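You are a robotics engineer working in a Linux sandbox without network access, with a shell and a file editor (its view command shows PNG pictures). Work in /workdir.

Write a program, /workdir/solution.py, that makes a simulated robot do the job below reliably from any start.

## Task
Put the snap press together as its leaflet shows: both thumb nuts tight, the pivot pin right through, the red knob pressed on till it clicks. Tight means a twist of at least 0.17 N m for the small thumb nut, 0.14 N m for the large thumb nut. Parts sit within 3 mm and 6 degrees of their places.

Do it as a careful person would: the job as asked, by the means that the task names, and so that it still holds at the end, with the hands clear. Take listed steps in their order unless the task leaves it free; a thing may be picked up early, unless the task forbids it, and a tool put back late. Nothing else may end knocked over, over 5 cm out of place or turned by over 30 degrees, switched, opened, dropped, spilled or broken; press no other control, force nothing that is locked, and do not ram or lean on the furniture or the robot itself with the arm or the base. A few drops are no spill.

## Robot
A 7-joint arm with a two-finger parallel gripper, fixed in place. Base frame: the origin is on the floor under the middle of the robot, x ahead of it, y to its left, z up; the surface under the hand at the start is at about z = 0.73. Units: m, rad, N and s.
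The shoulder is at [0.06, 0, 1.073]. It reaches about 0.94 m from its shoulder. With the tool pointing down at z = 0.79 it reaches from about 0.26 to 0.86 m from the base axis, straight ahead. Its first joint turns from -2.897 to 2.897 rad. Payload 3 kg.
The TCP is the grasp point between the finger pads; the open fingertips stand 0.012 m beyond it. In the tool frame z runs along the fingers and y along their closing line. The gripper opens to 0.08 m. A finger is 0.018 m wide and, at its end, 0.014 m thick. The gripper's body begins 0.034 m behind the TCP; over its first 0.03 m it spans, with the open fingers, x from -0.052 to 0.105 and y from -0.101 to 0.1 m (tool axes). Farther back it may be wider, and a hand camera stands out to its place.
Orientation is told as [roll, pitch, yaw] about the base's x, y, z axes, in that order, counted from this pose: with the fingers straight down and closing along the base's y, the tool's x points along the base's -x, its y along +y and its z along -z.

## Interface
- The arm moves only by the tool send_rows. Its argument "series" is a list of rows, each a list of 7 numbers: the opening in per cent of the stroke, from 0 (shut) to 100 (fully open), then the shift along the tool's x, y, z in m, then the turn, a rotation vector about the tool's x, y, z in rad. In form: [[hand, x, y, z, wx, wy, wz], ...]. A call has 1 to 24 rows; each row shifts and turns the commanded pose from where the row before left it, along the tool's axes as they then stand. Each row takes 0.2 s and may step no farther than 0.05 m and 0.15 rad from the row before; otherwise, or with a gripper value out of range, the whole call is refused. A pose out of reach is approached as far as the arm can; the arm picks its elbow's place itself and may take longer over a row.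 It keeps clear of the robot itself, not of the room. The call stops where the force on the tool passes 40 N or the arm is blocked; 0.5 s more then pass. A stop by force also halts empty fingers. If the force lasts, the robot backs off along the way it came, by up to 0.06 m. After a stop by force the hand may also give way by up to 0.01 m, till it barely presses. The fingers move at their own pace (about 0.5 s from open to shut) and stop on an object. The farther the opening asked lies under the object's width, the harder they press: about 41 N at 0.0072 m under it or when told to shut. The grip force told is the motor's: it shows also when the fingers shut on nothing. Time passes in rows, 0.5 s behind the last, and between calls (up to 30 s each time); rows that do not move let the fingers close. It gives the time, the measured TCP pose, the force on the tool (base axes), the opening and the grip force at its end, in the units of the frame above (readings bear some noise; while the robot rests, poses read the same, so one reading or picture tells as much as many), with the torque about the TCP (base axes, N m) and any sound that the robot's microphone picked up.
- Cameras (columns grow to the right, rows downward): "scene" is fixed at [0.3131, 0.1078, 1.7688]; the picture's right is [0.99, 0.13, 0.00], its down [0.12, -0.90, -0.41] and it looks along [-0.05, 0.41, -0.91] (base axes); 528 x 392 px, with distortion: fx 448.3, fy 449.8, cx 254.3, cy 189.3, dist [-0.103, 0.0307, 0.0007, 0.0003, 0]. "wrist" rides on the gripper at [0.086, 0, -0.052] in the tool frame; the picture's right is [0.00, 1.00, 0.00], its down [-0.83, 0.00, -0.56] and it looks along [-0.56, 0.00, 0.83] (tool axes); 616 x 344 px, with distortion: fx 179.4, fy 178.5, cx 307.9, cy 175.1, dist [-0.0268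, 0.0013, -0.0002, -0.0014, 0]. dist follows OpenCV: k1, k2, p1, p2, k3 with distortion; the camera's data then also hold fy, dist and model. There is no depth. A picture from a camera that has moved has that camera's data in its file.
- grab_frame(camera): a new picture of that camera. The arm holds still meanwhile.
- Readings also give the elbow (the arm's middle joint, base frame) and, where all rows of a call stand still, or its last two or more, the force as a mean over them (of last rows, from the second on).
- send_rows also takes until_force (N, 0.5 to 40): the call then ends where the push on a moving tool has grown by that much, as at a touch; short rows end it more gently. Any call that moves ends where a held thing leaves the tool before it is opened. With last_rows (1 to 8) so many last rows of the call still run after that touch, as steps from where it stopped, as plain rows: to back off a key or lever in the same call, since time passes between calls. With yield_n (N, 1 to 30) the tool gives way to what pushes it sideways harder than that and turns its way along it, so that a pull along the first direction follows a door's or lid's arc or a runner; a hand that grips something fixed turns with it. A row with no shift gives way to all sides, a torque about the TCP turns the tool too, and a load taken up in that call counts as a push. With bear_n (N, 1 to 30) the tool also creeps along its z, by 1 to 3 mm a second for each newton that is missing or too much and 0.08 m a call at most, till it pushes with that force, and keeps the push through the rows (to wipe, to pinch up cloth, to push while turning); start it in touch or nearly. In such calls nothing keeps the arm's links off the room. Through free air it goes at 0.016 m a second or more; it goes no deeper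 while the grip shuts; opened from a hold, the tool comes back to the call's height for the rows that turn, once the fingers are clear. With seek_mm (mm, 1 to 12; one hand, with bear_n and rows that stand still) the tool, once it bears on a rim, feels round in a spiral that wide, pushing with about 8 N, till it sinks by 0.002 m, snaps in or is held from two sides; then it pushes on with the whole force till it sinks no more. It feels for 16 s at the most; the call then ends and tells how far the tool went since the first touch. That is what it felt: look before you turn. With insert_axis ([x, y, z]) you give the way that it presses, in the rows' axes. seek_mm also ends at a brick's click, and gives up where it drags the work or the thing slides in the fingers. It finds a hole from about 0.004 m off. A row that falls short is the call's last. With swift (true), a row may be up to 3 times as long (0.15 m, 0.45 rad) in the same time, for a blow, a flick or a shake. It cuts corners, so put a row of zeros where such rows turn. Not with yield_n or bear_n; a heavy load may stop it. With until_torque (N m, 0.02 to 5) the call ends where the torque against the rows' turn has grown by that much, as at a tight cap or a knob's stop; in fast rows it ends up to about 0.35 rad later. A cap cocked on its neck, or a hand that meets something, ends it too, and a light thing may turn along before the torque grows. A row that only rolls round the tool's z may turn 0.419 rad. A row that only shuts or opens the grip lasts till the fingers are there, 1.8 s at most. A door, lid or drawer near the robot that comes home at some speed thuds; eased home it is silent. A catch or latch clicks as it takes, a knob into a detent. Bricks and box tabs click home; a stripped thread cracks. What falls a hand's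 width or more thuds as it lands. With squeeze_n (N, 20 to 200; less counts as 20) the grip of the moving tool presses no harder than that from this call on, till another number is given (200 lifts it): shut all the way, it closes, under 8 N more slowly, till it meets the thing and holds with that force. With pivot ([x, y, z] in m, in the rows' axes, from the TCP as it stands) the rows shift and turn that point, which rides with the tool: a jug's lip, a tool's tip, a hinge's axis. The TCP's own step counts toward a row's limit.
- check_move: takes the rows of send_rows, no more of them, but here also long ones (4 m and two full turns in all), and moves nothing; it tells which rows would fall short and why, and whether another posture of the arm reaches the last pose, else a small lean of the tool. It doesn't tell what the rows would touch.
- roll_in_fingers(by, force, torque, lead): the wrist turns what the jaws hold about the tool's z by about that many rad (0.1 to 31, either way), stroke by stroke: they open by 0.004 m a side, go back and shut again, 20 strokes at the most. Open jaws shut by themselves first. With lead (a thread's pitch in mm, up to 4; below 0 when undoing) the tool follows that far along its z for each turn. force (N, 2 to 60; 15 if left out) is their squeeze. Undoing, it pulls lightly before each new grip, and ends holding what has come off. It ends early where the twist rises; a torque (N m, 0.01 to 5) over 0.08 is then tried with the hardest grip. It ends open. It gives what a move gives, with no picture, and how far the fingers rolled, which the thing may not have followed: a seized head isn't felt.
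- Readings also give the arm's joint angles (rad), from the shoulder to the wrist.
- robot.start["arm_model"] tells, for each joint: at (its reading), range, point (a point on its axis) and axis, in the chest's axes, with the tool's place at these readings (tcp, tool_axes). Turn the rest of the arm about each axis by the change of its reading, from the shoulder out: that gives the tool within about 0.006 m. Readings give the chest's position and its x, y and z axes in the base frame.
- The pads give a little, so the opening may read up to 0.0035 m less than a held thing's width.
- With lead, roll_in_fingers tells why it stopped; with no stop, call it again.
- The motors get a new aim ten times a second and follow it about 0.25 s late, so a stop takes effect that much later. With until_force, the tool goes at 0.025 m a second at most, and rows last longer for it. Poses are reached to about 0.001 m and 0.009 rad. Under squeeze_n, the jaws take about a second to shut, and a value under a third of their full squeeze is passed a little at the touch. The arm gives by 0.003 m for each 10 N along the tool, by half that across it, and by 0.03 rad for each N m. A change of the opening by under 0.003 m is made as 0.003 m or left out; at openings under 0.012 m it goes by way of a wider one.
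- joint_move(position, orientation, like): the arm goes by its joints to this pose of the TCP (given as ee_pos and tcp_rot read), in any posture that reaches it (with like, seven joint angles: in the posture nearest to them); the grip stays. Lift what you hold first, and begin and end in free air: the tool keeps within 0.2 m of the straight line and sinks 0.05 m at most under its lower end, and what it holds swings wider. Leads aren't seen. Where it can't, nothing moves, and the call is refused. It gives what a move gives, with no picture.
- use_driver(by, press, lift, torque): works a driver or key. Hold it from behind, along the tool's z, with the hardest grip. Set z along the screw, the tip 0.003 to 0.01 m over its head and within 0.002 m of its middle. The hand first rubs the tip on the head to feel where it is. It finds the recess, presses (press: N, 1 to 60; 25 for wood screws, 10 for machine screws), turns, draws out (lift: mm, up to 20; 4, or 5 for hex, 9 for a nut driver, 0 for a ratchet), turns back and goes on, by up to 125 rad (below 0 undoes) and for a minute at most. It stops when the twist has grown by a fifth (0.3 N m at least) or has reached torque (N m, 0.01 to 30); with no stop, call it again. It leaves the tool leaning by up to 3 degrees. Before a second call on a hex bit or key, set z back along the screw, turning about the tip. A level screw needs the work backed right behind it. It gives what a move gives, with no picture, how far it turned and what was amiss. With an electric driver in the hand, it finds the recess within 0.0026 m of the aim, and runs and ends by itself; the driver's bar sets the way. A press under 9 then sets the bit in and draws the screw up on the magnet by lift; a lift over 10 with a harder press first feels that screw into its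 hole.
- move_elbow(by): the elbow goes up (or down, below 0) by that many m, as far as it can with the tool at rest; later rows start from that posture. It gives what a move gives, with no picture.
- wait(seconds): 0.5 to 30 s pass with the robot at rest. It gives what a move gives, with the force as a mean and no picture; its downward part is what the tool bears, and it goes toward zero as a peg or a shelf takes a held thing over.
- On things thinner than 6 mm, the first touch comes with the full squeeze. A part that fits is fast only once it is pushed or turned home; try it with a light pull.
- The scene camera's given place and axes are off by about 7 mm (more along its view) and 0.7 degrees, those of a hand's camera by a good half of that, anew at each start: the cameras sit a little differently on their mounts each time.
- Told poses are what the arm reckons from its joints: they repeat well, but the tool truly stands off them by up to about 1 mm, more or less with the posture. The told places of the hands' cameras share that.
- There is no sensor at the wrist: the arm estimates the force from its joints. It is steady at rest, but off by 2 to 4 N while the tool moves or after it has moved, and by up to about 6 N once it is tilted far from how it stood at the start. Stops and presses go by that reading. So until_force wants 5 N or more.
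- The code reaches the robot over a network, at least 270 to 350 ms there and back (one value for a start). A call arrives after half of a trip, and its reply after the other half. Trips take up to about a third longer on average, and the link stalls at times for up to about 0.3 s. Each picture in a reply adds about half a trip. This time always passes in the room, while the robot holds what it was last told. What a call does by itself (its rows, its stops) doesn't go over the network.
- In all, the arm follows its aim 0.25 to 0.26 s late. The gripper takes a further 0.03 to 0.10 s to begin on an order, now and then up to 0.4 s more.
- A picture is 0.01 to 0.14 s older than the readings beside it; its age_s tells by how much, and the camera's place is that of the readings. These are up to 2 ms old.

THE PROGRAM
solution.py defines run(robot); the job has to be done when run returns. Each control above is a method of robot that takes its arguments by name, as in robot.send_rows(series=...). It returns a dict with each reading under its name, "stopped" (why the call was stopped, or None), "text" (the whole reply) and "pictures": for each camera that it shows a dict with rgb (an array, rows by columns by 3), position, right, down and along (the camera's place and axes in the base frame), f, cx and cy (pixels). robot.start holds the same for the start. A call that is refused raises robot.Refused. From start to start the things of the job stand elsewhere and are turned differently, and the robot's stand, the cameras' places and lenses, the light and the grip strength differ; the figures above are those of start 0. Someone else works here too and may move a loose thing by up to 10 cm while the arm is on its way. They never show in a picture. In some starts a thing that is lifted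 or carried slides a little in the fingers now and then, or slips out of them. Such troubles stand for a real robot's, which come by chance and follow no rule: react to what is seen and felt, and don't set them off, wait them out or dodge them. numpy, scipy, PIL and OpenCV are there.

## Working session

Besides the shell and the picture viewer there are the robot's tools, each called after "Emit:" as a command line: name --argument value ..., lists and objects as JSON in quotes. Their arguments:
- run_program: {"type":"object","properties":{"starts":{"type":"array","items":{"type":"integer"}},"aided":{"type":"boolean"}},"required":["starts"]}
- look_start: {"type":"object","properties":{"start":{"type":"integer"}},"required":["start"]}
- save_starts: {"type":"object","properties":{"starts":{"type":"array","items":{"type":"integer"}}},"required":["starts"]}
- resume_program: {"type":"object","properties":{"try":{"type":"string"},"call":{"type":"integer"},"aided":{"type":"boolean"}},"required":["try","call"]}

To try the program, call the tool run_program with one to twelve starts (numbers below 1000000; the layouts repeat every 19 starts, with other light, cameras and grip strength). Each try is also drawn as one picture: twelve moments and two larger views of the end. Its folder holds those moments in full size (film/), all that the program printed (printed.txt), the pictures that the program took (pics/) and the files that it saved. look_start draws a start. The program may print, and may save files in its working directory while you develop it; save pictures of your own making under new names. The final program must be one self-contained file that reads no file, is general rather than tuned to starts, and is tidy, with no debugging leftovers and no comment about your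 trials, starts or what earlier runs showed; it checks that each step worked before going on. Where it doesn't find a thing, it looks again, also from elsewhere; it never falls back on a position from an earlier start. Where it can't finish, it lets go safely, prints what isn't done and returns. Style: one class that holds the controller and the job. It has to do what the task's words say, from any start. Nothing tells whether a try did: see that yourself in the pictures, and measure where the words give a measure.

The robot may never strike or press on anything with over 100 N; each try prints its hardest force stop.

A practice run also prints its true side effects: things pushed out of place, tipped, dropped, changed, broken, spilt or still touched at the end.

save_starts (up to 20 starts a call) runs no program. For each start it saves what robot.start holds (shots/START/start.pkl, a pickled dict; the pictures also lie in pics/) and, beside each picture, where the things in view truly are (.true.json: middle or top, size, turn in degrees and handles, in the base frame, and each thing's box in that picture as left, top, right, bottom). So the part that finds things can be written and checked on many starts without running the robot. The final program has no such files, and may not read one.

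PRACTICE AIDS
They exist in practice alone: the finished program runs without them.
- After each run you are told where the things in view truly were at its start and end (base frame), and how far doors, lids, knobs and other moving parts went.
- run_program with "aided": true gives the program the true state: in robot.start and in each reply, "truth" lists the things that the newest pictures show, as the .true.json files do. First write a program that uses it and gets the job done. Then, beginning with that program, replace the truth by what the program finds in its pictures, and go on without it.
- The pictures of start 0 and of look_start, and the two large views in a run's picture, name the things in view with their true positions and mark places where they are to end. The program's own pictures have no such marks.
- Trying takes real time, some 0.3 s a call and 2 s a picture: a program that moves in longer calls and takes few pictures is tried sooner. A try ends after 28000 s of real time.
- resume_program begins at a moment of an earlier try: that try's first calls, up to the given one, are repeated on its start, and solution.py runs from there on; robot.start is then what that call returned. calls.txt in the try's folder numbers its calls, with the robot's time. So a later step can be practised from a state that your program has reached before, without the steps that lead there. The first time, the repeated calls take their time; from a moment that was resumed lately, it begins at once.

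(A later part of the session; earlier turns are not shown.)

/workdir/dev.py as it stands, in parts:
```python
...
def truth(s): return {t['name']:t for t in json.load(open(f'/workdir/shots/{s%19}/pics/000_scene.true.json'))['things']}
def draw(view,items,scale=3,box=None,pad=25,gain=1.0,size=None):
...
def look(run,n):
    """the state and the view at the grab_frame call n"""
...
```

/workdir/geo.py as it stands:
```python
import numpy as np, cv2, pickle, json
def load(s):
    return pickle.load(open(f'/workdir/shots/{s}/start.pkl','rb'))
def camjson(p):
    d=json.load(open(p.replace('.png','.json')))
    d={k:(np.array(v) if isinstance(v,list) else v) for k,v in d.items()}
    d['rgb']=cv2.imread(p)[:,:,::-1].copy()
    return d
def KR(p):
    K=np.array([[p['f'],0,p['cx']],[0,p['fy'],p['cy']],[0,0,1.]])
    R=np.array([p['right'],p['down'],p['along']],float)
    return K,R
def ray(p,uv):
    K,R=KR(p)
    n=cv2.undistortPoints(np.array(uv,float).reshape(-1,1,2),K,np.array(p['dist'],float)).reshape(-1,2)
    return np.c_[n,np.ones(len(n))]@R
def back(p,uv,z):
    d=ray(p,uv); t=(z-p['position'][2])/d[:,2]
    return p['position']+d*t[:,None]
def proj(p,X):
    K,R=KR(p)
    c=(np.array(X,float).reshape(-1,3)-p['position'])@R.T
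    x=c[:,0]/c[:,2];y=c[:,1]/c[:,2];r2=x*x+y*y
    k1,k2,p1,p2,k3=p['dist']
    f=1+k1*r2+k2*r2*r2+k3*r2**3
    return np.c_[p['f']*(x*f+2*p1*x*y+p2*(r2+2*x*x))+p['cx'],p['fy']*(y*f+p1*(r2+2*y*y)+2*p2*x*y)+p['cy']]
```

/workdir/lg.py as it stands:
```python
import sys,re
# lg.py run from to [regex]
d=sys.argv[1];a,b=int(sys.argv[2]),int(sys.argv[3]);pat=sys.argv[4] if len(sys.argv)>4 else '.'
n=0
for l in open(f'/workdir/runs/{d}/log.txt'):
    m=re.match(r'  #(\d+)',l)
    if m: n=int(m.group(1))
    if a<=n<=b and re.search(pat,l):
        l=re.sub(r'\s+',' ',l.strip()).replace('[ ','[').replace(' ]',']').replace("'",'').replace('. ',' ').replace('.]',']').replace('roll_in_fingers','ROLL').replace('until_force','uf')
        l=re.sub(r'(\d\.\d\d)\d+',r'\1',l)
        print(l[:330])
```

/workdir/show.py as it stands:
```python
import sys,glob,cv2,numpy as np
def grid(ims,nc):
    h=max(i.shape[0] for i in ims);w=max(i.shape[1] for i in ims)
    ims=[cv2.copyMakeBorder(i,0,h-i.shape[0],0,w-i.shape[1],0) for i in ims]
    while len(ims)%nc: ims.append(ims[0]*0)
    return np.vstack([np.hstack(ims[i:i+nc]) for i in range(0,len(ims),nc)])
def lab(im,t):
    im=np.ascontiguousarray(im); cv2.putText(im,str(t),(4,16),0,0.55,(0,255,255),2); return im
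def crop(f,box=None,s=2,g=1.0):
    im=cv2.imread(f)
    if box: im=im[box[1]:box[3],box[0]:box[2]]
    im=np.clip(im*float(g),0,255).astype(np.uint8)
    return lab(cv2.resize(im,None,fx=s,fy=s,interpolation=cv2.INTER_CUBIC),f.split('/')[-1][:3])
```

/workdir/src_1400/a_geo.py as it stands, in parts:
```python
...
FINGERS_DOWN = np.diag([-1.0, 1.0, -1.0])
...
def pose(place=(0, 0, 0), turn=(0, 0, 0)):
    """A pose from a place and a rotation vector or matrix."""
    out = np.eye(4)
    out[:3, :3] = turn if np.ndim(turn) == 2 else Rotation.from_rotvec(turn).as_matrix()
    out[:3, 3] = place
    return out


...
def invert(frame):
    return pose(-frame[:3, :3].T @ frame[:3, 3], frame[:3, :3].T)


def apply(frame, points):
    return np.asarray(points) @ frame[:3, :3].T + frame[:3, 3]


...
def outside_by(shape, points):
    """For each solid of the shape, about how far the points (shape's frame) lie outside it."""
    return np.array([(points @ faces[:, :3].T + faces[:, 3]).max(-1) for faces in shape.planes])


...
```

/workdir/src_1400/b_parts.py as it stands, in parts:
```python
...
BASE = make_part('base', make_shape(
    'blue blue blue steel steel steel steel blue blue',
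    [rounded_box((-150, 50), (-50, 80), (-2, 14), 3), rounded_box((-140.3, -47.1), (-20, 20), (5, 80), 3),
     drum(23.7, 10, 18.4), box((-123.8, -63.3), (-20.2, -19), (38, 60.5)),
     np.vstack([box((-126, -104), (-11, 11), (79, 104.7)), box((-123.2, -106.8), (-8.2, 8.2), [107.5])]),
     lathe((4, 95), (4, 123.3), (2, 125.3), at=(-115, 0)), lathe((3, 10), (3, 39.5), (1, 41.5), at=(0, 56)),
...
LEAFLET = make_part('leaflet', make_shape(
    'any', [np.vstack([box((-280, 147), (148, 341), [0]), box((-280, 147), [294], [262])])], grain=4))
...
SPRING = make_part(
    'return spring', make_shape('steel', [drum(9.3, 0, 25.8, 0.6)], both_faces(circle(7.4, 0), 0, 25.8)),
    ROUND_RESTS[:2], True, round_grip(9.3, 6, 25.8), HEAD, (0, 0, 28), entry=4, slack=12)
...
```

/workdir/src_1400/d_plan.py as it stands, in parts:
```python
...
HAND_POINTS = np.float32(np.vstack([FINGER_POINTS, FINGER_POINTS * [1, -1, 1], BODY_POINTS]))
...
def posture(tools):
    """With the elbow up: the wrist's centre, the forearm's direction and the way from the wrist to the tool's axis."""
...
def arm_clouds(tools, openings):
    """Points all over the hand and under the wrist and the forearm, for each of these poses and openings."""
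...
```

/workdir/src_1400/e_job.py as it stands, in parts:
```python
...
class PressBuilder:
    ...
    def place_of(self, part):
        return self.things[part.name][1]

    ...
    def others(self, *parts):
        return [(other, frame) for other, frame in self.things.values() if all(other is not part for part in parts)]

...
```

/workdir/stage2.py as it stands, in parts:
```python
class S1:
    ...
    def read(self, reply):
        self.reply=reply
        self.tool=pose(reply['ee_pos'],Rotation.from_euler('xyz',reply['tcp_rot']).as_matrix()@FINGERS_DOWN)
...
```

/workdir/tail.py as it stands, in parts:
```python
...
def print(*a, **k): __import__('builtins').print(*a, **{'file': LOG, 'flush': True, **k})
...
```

```bash
cd /workdir && python3 lg.py 024_start37 205 275 'fit |refit|register|advance|==|inspect' | cut -c1-190; grep -m3 -E 'bundle' runs/024_start37/log.txt; python3 lg.py 024_start37 28 36 'advance|TOUCH'
```

```text
register 0.87 [-0.3 -0 -0.1]
refit small thumb nut s=0.83 d=[-0.03 0.02 0.06] r=[-0 0 0] -> [-0.03 56 26.06][-0 0 29.9] 0.2s
inspect -> 0.1
== fit press head state 216
fit press head s=0.81 d(tool)=[0.2 -0.22 -0.05] r=[-0 -0 -0.1] -> [-343.92 -203.96 -0.94][0 -0 -32.4]
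advance -> -0.6
fit press head s=0.77 d(tool)=[0.02 0.05 -0.29] r=[-0 -0 0] -> [-343.95 -204.03 -0.66][0 -0 -32.4]
refit press head s=0.68 MOVED from 0.52 d=[0.41 0.05 2.33] r=[0 1.8 0.1] -> [1.63 0.72 150.94][0.1 -1.9 -0.2] 0.2s
register 0.83 [0 -0.1 -0.2]
refit press head s=0.69 d=[0.1 -0.01 -0.04] r=[0 -0.1 0.1] -> [-0.35 0.25 131.46][0.2 0.3 0.1] 0.3s
register 0.80 [-0.3 0.4 -0.2]
advance -> 0.6
register 0.82 [-0.3 -0.1 -0]
refit press head s=0.81 MOVED from 0.73 d=[-0.05 0.04 -0.34] r=[0 -1.9 0.2] -> [1.41 0.23 81.74][0 -1.9 0.2] 0.2s
inspect -> 1.7
== fit large thumb nut state 239
fit large thumb nut s=0.74 d(tool)=[-0.26 0.06 0.02] r=[0 0 -0] -> [-10.78 -148.85 -0.58][0 -0 45]
advance -> -0.4
fit large thumb nut s=0.79 d(tool)=[0.07 -0.03 -0.05] r=[-0 0 0] -> [-10.8 -148.77 -0.54][0 -0 45]
refit large thumb nut s=0.93 d=[0.02 -0.02 -0.06] r=[-0 -0 0] -> [-116.45 -0.12 148.48][-2.4 -0.6 150] 0.3s
register 0.78 [0.1 0.1 -0]
fit press head s=0.61 d(tool)=[-0.36 0.02 -0.09] r=[-0 0 0.1] -> [1.72 0.21 81.84][0 -1.9 0]
refit large thumb nut s=0.86 d=[-0.03 -0.01 0.01] r=[-0 -0 0] -> [-114.29 0.17 129.88][-2.4 -0.6 150] 0.2s
register 0.74 [0.2 0.1 -0.1]
fit press head s=0.45 d(tool)=[-0.18 -0.01 -0.05] r=[-0 0 0.2] -> [1.56 0.09 81.79][0 -1.9 -0]
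advance -> 10.0
register 0.79 [0.3 0.3 -0.1]
refit large thumb nut s=0.90 MOVED from 0.23 d=[-0.02 0.01 9.7] r=[0 -1.4 -0] -> [-114.98 -0.03 115.52][-0.7 -1.2 149.9] 0.2s
inspect -> 9.7
== tighten large thumb nut state 261
register 0.77 [0.3 0.3 -0.2]
refit large thumb nut s=0.87 MOVED from 0.26 d=[-0.03 0.02 9.73] r=[0 -1.4 -0] -> [-114.97 -0.05 115.56][-0.7 -1.1 149.9] 0.2s
inspect -> 9.7
advance -> 0.1
register 0.68 [-0.1 0.2 0.1]
refit large thumb nut s=0.90 MOVED from 0.31 d=[-0.03 -0.07 7.89] r=[0 -1 -0] -> [-114.82 -0 113.72][-1.2 -1 149.9] 0.2s
inspect -> 7.9
advance -> -0.1
    bundle 0.78 [16.2  7.1  0.  -0.4  0.7 -5.8 -0.2 -3.3 -0.  -0.9  7.2 -8.7]
    bundle 0.78 [ 2.3  0.1  0.  -0.4  0.7 10.1 -0.2 -3.3 -0.  -0.9  7.2 -8.7]
    bundle 0.78 [ 0.  -0.   0.  -0.4  0.4  0.  -0.2 -2.8 -0.6 -0.4  7.1 -8.7]
advance -> 0.7
#31 t73 20 {uf: 6} p=[472.4 553.5 822.8] F=[1.6 -0.8 0] Tz=0.09 w=11.9/0 stopped in row 15: TOUCH
advance -> 0.7
```

```bash
cd /workdir && grep -E 'fit leaflet|search return' runs/024_start33/log.txt | head -9 | sed -E 's/ +/ /g; s/d\(tool.*->//'; python3 lg.py 024_start33 255 300 | cut -c1-200 | head -50
```

```text
 fit leaflet s=0.50  [-78.54 -3.24 0.01][-0. 0. -1.1]
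 fit leaflet s=0.50  [-35.97 -4.03 -0. ][-0. 0. -1.1]
 fit leaflet s=0.54  [ 8.02 -4.87 -0.01][-0. 0. -1.1]
 fit leaflet s=0.63  [47.86 -5.57 -0.01][-0. 0. -1.1]
 fit leaflet s=0.58  [49.57 -5.57 0. ][-0. 0. -1.]
 fit leaflet s=0.51  [83.25 -6.26 -0. ][-0. 0. -1.1]
 fit leaflet s=0.46  [116.15 -6.87 -0.01][-0. 0. -1.1]
 fit leaflet s=0.53  [141.59 -6.67 -0. ][-0. 0. -0.8]
 search return spring 2.27 [-155.77 108.8 -0.25][ 0.1 -0. 45.1] 0.4s
#255 t650 3 p=[-114.59 -0.06 128.92] F=[0.3 -0.3 0.3] Tz=0.28 w=38.5/0
#256 t651 2 p=[-114.52 -0.41 129.12] F=[1.5 0.2 -0.7] Tz=0.35 w=38.5/0
#257 t652 3 p=[-114.59 -0.06 128.92] F=[0.5 2.3 -0.8] Tz=0.33 w=32.4/34
#258 t657 13 {until_torque: 0.26} p=[-114.59 -0.2 128.92] F=[-0.1 0.4 1.3] Tz=0.22 w=32.4/34 stopped in row 13: the torque grew by the amount asked; the commanded pose is now the measured one
#259 t659 3 p=[-114.59 -0.2 128.92] F=[0.2 0.5 1.2] Tz=0.34 w=38.2/0
#260 t661 4 p=[-114.8 -0.41 129.32] F=[0.8 -0.9 0.2] Tz=0.22 w=38.2/0
#261 t662 3 p=[-114.94 -0.13 129.12] F=[0.4 1.1 0.4] Tz=0.21 w=32.8/34
#262 t664 13 {until_torque: 0.38} p=[-114.94 -0.13 129.12] F=[0.4 -0.3 -0] Tz=0.02 w=32.8/34 stopped in row 2: the torque grew by the amount asked; the commanded pose is now the measured one
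#263 t665 3 p=[-114.94 -0.13 129.12] F=[0.8 -0.4 0.2] Tz=0.24 w=38.9/0
#264 t666 1 p=[-114.94 -0.13 129.12] F=[1.1 -0.5 0.2] Tz=0.25 w=38.9/0
#265 t668 3 p=[-115.01 -0.2 129.12] F=[-0.2 3.3 -0.1] Tz=0.18 w=32.8/34
#266 t669 13 {until_torque: 0.38} p=[-115.01 -0.2 129.12] F=[1.1 0 -0.4] Tz=0.01 w=32.8/34 stopped in row 2: the torque grew by the amount asked; the commanded pose is now the measured one
#267 t671 3 p=[-115.01 -0.2 129.12] F=[1.1 -0.3 -0.5] Tz=0.09 w=38.9/0
#268 t672 1 p=[-115.01 -0.2 129.12] F=[1.1 -0.4 -0.6] Tz=0.09 w=38.9/0
#269 t674 3 p=[-114.85 -0.53 164.52] F=[1.4 0.3 -1.3] Tz=0.12 w=38.9/0
register 0.77 [0.2 -0 -0.1]
refit large thumb nut s=0.81 d=[-0.05 0.2 0.33] r=[-0 -0 0] -> [-115.01 -0.24 108.25][-0 -0 29.7] 0.2s
colour 0.98
seat large thumb nut
inspect -> 0.3
== fit return spring state 271
plan return spring: cost 3.37 w19 hold [-1.59 -2.76 24.64] goal [0.13 -0.23 107.92][-0 0 135.1] lean 20 heading -75 (0.2s)
#272 t682 24 p=[-139.47 64.11 182.63] F=[1.4 -0.1 -0.2] Tz=0.28 w=28.8/0
#273 t686 17 p=[-154.99 105.55 63.59] F=[0.9 0.5 0.1] Tz=0.26 w=28.8/0
fit return spring s=0.56 d(tool)=[-0.07 0.29 -0.04] r=[-0 -0 -0] -> [-155.47 108.81 -0.24][0.1 -0 45.1]
colour 0.94
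track return spring
#276 t690 1 p=[-154.79 105.79 50.39] F=[-0 1.4 0.1] Tz=0.26 w=28.8/0
#277 t692 7 {uf: 7} p=[-156.64 111.17 39.8] F=[1.4 1.3 -0.3] Tz=0.23 w=28.8/0 stopped in row 7: the arm was blocked (hand on something outside); the commanded pose is now the measured one the wrist le
advance -> 15.4
!! fit return spring the return spring has something in the way of the fingers
!! work the return spring has something in the way of the fingers
Setback: the return spring has something in the way of the fingers
== recover state 277
#278 t694 3 p=[-156.85 111.1 40.1] F=[1.6 1.1 -0.9] Tz=0.17 w=38.9/0 the wrist leant on something, up to 8 N hardest press of base, trunk or arm so far: 40 N stops so far: 1
#279 t696 4 p=[-155.27 111.03 87.9] F=[1.5 -0.2 -0.3] Tz=0.28 w=38.9/0 the wrist leant on something, up to 8 N hardest press of base, trunk or arm so far: 40 N stops so far: 1
== find return spring state 279
#280 t702 24 p=[-147.27 31.21 183.18] F=[0.1 -0.2 -0.4] Tz=0.20 w=79.9/0 hardest press of base, trunk or arm so far: 40 N stops so far: 1
#281 t706 15 p=[-142.07 -15.45 139.21] F=[0.6 0.9 -0.2] Tz=0.17 w=79.9/0 hardest press of base, trunk or arm so far: 40 N stops so far: 1
#284 t713 19 p=[-142.13 -15.27 157.51] F=[1 -0.4 -0.2] Tz=0.24 w=79.9/0 hardest press of base, trunk or arm so far: 40 N stops so far: 1
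#287 t719 19 p=[-141.83 -15.33 200.01] F=[1.3 -0.3 -0.9] Tz=0.18 w=79.9/0 hardest press of base, trunk or arm so far: 40 N stops so far: 1
search return spring 2.31 [-155.86 108.63 -0.22][0.1 -0 45.1] 0.8s
rummage return spring 2.07 [-155.85 108.27 1.06][-0.2 0.4 -7.2] 6.7s
== fit return spring state 289
plan return spring: cost 5.15 w19 hold [-1.59 -2.76 24.64] goal [0.13 -0.23 107.92][-0 0 135.1] lean 20 heading -75 (0.2s)
parking return spring: cost 5.23 w19 hold [-1.59 -2.76 24.64] goal [-160 -180 -0.69][0.1 0.1 -59.9] lean 20 heading -270 (0.5s)
#290 t736 15 p=[-155.13 105.41 63.99] F=[0.6 -0.1 -0.1] Tz=0.14 w=28.1/0 hardest press of base, trunk or arm so far: 40 N stops so far: 1
fit return spring s=0.63 d(tool)=[0.18 0.33 0.07] r=[-0 -0 -0] -> [-155.59 108.89 -0.22][0.1 -0 45.1]
colour 0.94
track return spring
```

```bash
cd /workdir && grep -E '^(277|276) ' runs/024_start33/joints.txt; grep -E 'hardest press|leant' runs/024*/log.txt | grep leant | cut -c1-330 | sed -E 's/ +/ /g' | head; cat > t23.py <<'E'
exec(open('dev.py').read())
r='024_start33'
me,v=look(r,275);P=me.place_of(BASE);Lf=me.place_of(LEAFLET)
J={int(x[0]):x for x in np.loadtxt(f'runs/{r}/joints.txt')};x=J[277];T=pose(x[1:4],Rotation.from_euler('xyz',x[4:7]).as_matrix()@FINGERS_DOWN)
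c=arm_clouds(np.array([T]),0.029)[0];o=outside_by(LEAFLET,apply(invert(Lf),c))[0];k=np.argsort(o)[:4];print(o[k]*1000,k,len(HAND_POINTS),apply(invert(T),c[k])*1000,apply(invert(Lf),c[k])*1000)
t=truth(33)['snap press leaflet'] if 'snap press leaflet' in truth(33) else None;print(t);print(apply(invert(Lf),[0.787,0.645,0.863])*1000)
ims=[]
for n in (16,19,22,25):
    m,v=look(r,n);v.camera=v.tool@me.mount;ims.append(draw(v,[(LEAFLET,Lf)],box=(0,0,616,344),scale=1))
cv2.imwrite('v/a.png',grid(ims,2))
E
python3 t23.py
```

```text
276 0.5947 0.6507 0.7802 0.005 0.355 -2.087 0.595 1.333 0.538 0.894 -0.634 0.689 -3.107 0
277 0.5972 0.6558 0.7696 0.012 0.374 -2.084 0.618 1.382 0.534 0.827 -0.634 0.679 -3.121 0
runs/024_start33/log.txt: #277 t692 7 {'until_force': 7} p=[-156.64 111.17 39.8 ] F=[ 1.4 1.3 -0.3] Tz=0.23 w=28.8/0 stopped in row 7: the arm was blocked (hand on something outside); the commanded pose is now the measured one the wrist leant on something, up to 40 N hardest press of base, trunk or arm so far: 40 N stops so
runs/024_start33/log.txt: #278 t694 3 p=[-156.85 111.1 40.1 ] F=[ 1.6 1.1 -0.9] Tz=0.17 w=38.9/0 the wrist leant on something, up to 8 N hardest press of base, trunk or arm so far: 40 N stops so far: 1
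runs/024_start33/log.txt: #279 t696 4 p=[-155.27 111.03 87.9 ] F=[ 1.5 -0.2 -0.3] Tz=0.28 w=38.9/0 the wrist leant on something, up to 8 N hardest press of base, trunk or arm so far: 40 N stops so far: 1
runs/024_start33/log.txt: #294 t742 7 {'until_force': 7} p=[-156.78 111.17 39.2 ] F=[ 0.7 -0.4 0.1] Tz=0.15 w=28.1/0 stopped in row 7: the arm was blocked (hand on something outside); the commanded pose is now the measured one the wrist leant on something, up to 40 N hardest press of base, trunk or arm so far: 40 N stops so
runs/024_start33/log.txt: #295 t743 3 p=[-156.78 111.17 39.2 ] F=[ 0.8 -0.4 -0. ] Tz=0.16 w=28.1/0 the wrist leant on something, up to 6 N hardest press of base, trunk or arm so far: 40 N stops so far: 2
runs/024_start33/log.txt: #296 t745 4 p=[-155.34 110.68 87.5 ] F=[ 0.9 -0.9 -0.6] Tz=0.18 w=28.1/0 the wrist leant on something, up to 6 N hardest press of base, trunk or arm so far: 40 N stops so far: 2
runs/024_start33/log.txt: #311 t789 7 {'until_force': 7} p=[-157.13 111.1 39.4 ] F=[ 1.2 -0.9 0.2] Tz=0.25 w=28.4/0 stopped in row 7: the arm was blocked (hand on something outside); the commanded pose is now the measured one the wrist leant on something, up to 43 N hardest press of base, trunk or arm so far: 43 N stops so
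runs/024_start33/log.txt: #312 t790 3 p=[-157.13 111.1 39.4 ] F=[ 1.1 -0.9 0.1] Tz=0.25 w=28.4/0 the wrist leant on something, up to 13 N hardest press of base, trunk or arm so far: 43 N stops so far: 3
runs/024_start33/log.txt: #313 t792 4 p=[-154.71 110.33 87.9 ] F=[ 0.9 0.1 -0.1] Tz=0.28 w=28.4/0 the wrist leant on something, up to 13 N hardest press of base, trunk or arm so far: 43 N stops so far: 3
runs/024_start33/log.txt: #328 t837 7 {'until_force': 7} p=[-156.99 111.25 38.9 ] F=[ 0. -0.6 -0.7] Tz=0.24 w=28.4/0 stopped in row 7: the arm was blocked (hand on something outside); the commanded pose is now the measured one the wrist leant on something, up to 43 N hardest press of base, trunk or arm so far: 43 N stops so
[14.95 16.04 16.3  16.86] [1533 1529 1506 1507] 1818 [[ 97.86   8.57 -33.75]
 [100.44  -2.33 -33.75]
 [ 99.33  11.13 -37.5 ]
 [104.99   6.63 -41.25]] [[-221.42  190.62  107.19]
 [-232.55  189.83  108.02]
 [-219.    191.33  111.25]
 [-224.48  193.76  116.76]]
None
[-67.24 242.18 133.34]Traceback (most recent call last):
  File "/workdir/t23.py", line 9, in <module>
    m,v=look(r,n);v.camera=v.tool@me.mount;ims.append(draw(v,[(LEAFLET,Lf)],box=(0,0,616,344),scale=1))
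        ~~~~^^^^^
  File "<string>", line 38, in look
FileNotFoundError: [Errno 2] No such file or directory: '/workdir/runs/024_start33/look_0016.pkl'
```

View /workdir/v/a.png

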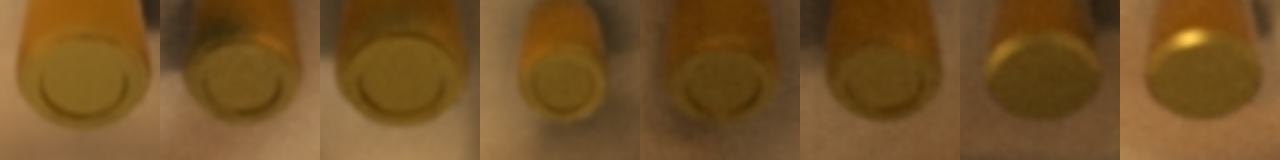

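```bash
cd /workdir && cat > fk.py <<'E'
def fk(q,s=0):
    st=pickle.load(open(f'/workdir/shots/{s%19}/start.pkl','rb'));m=st['arm_model'];c=np.array(st['chest position'])
    M=pose(c);out=[]
    for i in range(7):
        p,a=np.array(m['point'][i]),np.array(m['axis'][i])
        out.append((apply(M,p),M[:3,:3]@a))
        M=M@pose(p,a*(q[i]-m['at'][i]))@pose(-p)
    return out,apply(M,m['tcp'])
E
cat > t23.py <<'E'
exec(open('dev.py').read());exec(open('fk.py').read())
r='024_start33'
me,v=look(r,275);P=me.place_of(BASE);Lf=me.place_of(LEAFLET);I=invert(P)
J={int(x[0]):x for x in np.loadtxt(f'runs/{r}/joints.txt')};x=J[277];T=pose(x[1:4],Rotation.from_euler('xyz',x[4:7]).as_matrix()@FINGERS_DOWN)
js,tcp=fk(x[7:14],33)
for p,a in js[3:]: print(apply(I,p)*1000,I[:3,:3]@a)
print('tcp',apply(I,tcp)*1000,(I@T)[:3,:3].T)
w,f,o=posture(T);print('model',apply(I,w)*1000,I[:3,:3]@f,I[:3,:3]@o)
c=arm_clouds(np.array([T]),0.029)[0]
for part,F in me.others(SPRING):
    o=outside_by(part,apply(invert(F),c)).min(0);k=o.argmin()
    if o[k]<0.06: print(part.name,round(o[k]*1000,1),k,apply(invert(T),c[k])*1000,apply(I,c[k])*1000)
ns=sorted(int(f[-8:-4]) for f in glob.glob(f'runs/{r}/look_*.pkl'))
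ims=[]
for n in ns[4:8]:
    m,v=look(r,n);v.camera=v.tool@me.mount;ims.append(draw(v,[(LEAFLET,Lf)],box=(0,0,616,344),scale=1))
cv2.imwrite('v/a.png',grid(ims,2))
E
python3 t23.py
```

```text
[ -59.46 -406.55  331.9 ] [-0.86  0.05  0.5 ]
[-115.26  -40.54  200.96] [-0.24  0.84 -0.49]
[-115.26  -40.54  200.96] [-0.96 -0.29 -0.02]
[-148.71   75.84  133.64] [-0.09  0.36 -0.93]
tcp [-157.6   111.44   40.61] [[-0.25  0.9   0.37]
 [ 0.96  0.27  0.01]
 [-0.09  0.36 -0.93]]
model [-137.35  -44.72  200.79] [-0.08  0.83 -0.56] [-0.01  0.93  0.36]
base 19.3 1234 [-53.8   -1.55 -66.67] [-138.78   38.82   82.07]
leaflet 14.9 1533 [ 97.86   8.57 -33.75] [-170.02  189.08  107.18]
hem guide 37.0 1185 [-24. 102. -33.] [-49.39 105.04  62.83]
small thumb nut 44.4 912 [-34.    98.22 -57.81] [-48.35  86.23  82.21]
press head 2.4 1896 [ -91.95   77.61 -163.36] [-44.42  -8.77 158.91]
large thumb nut 13.6 1748 [ -51.68   13.85 -109.5 ] [-120.72   29.55  122.86]
```

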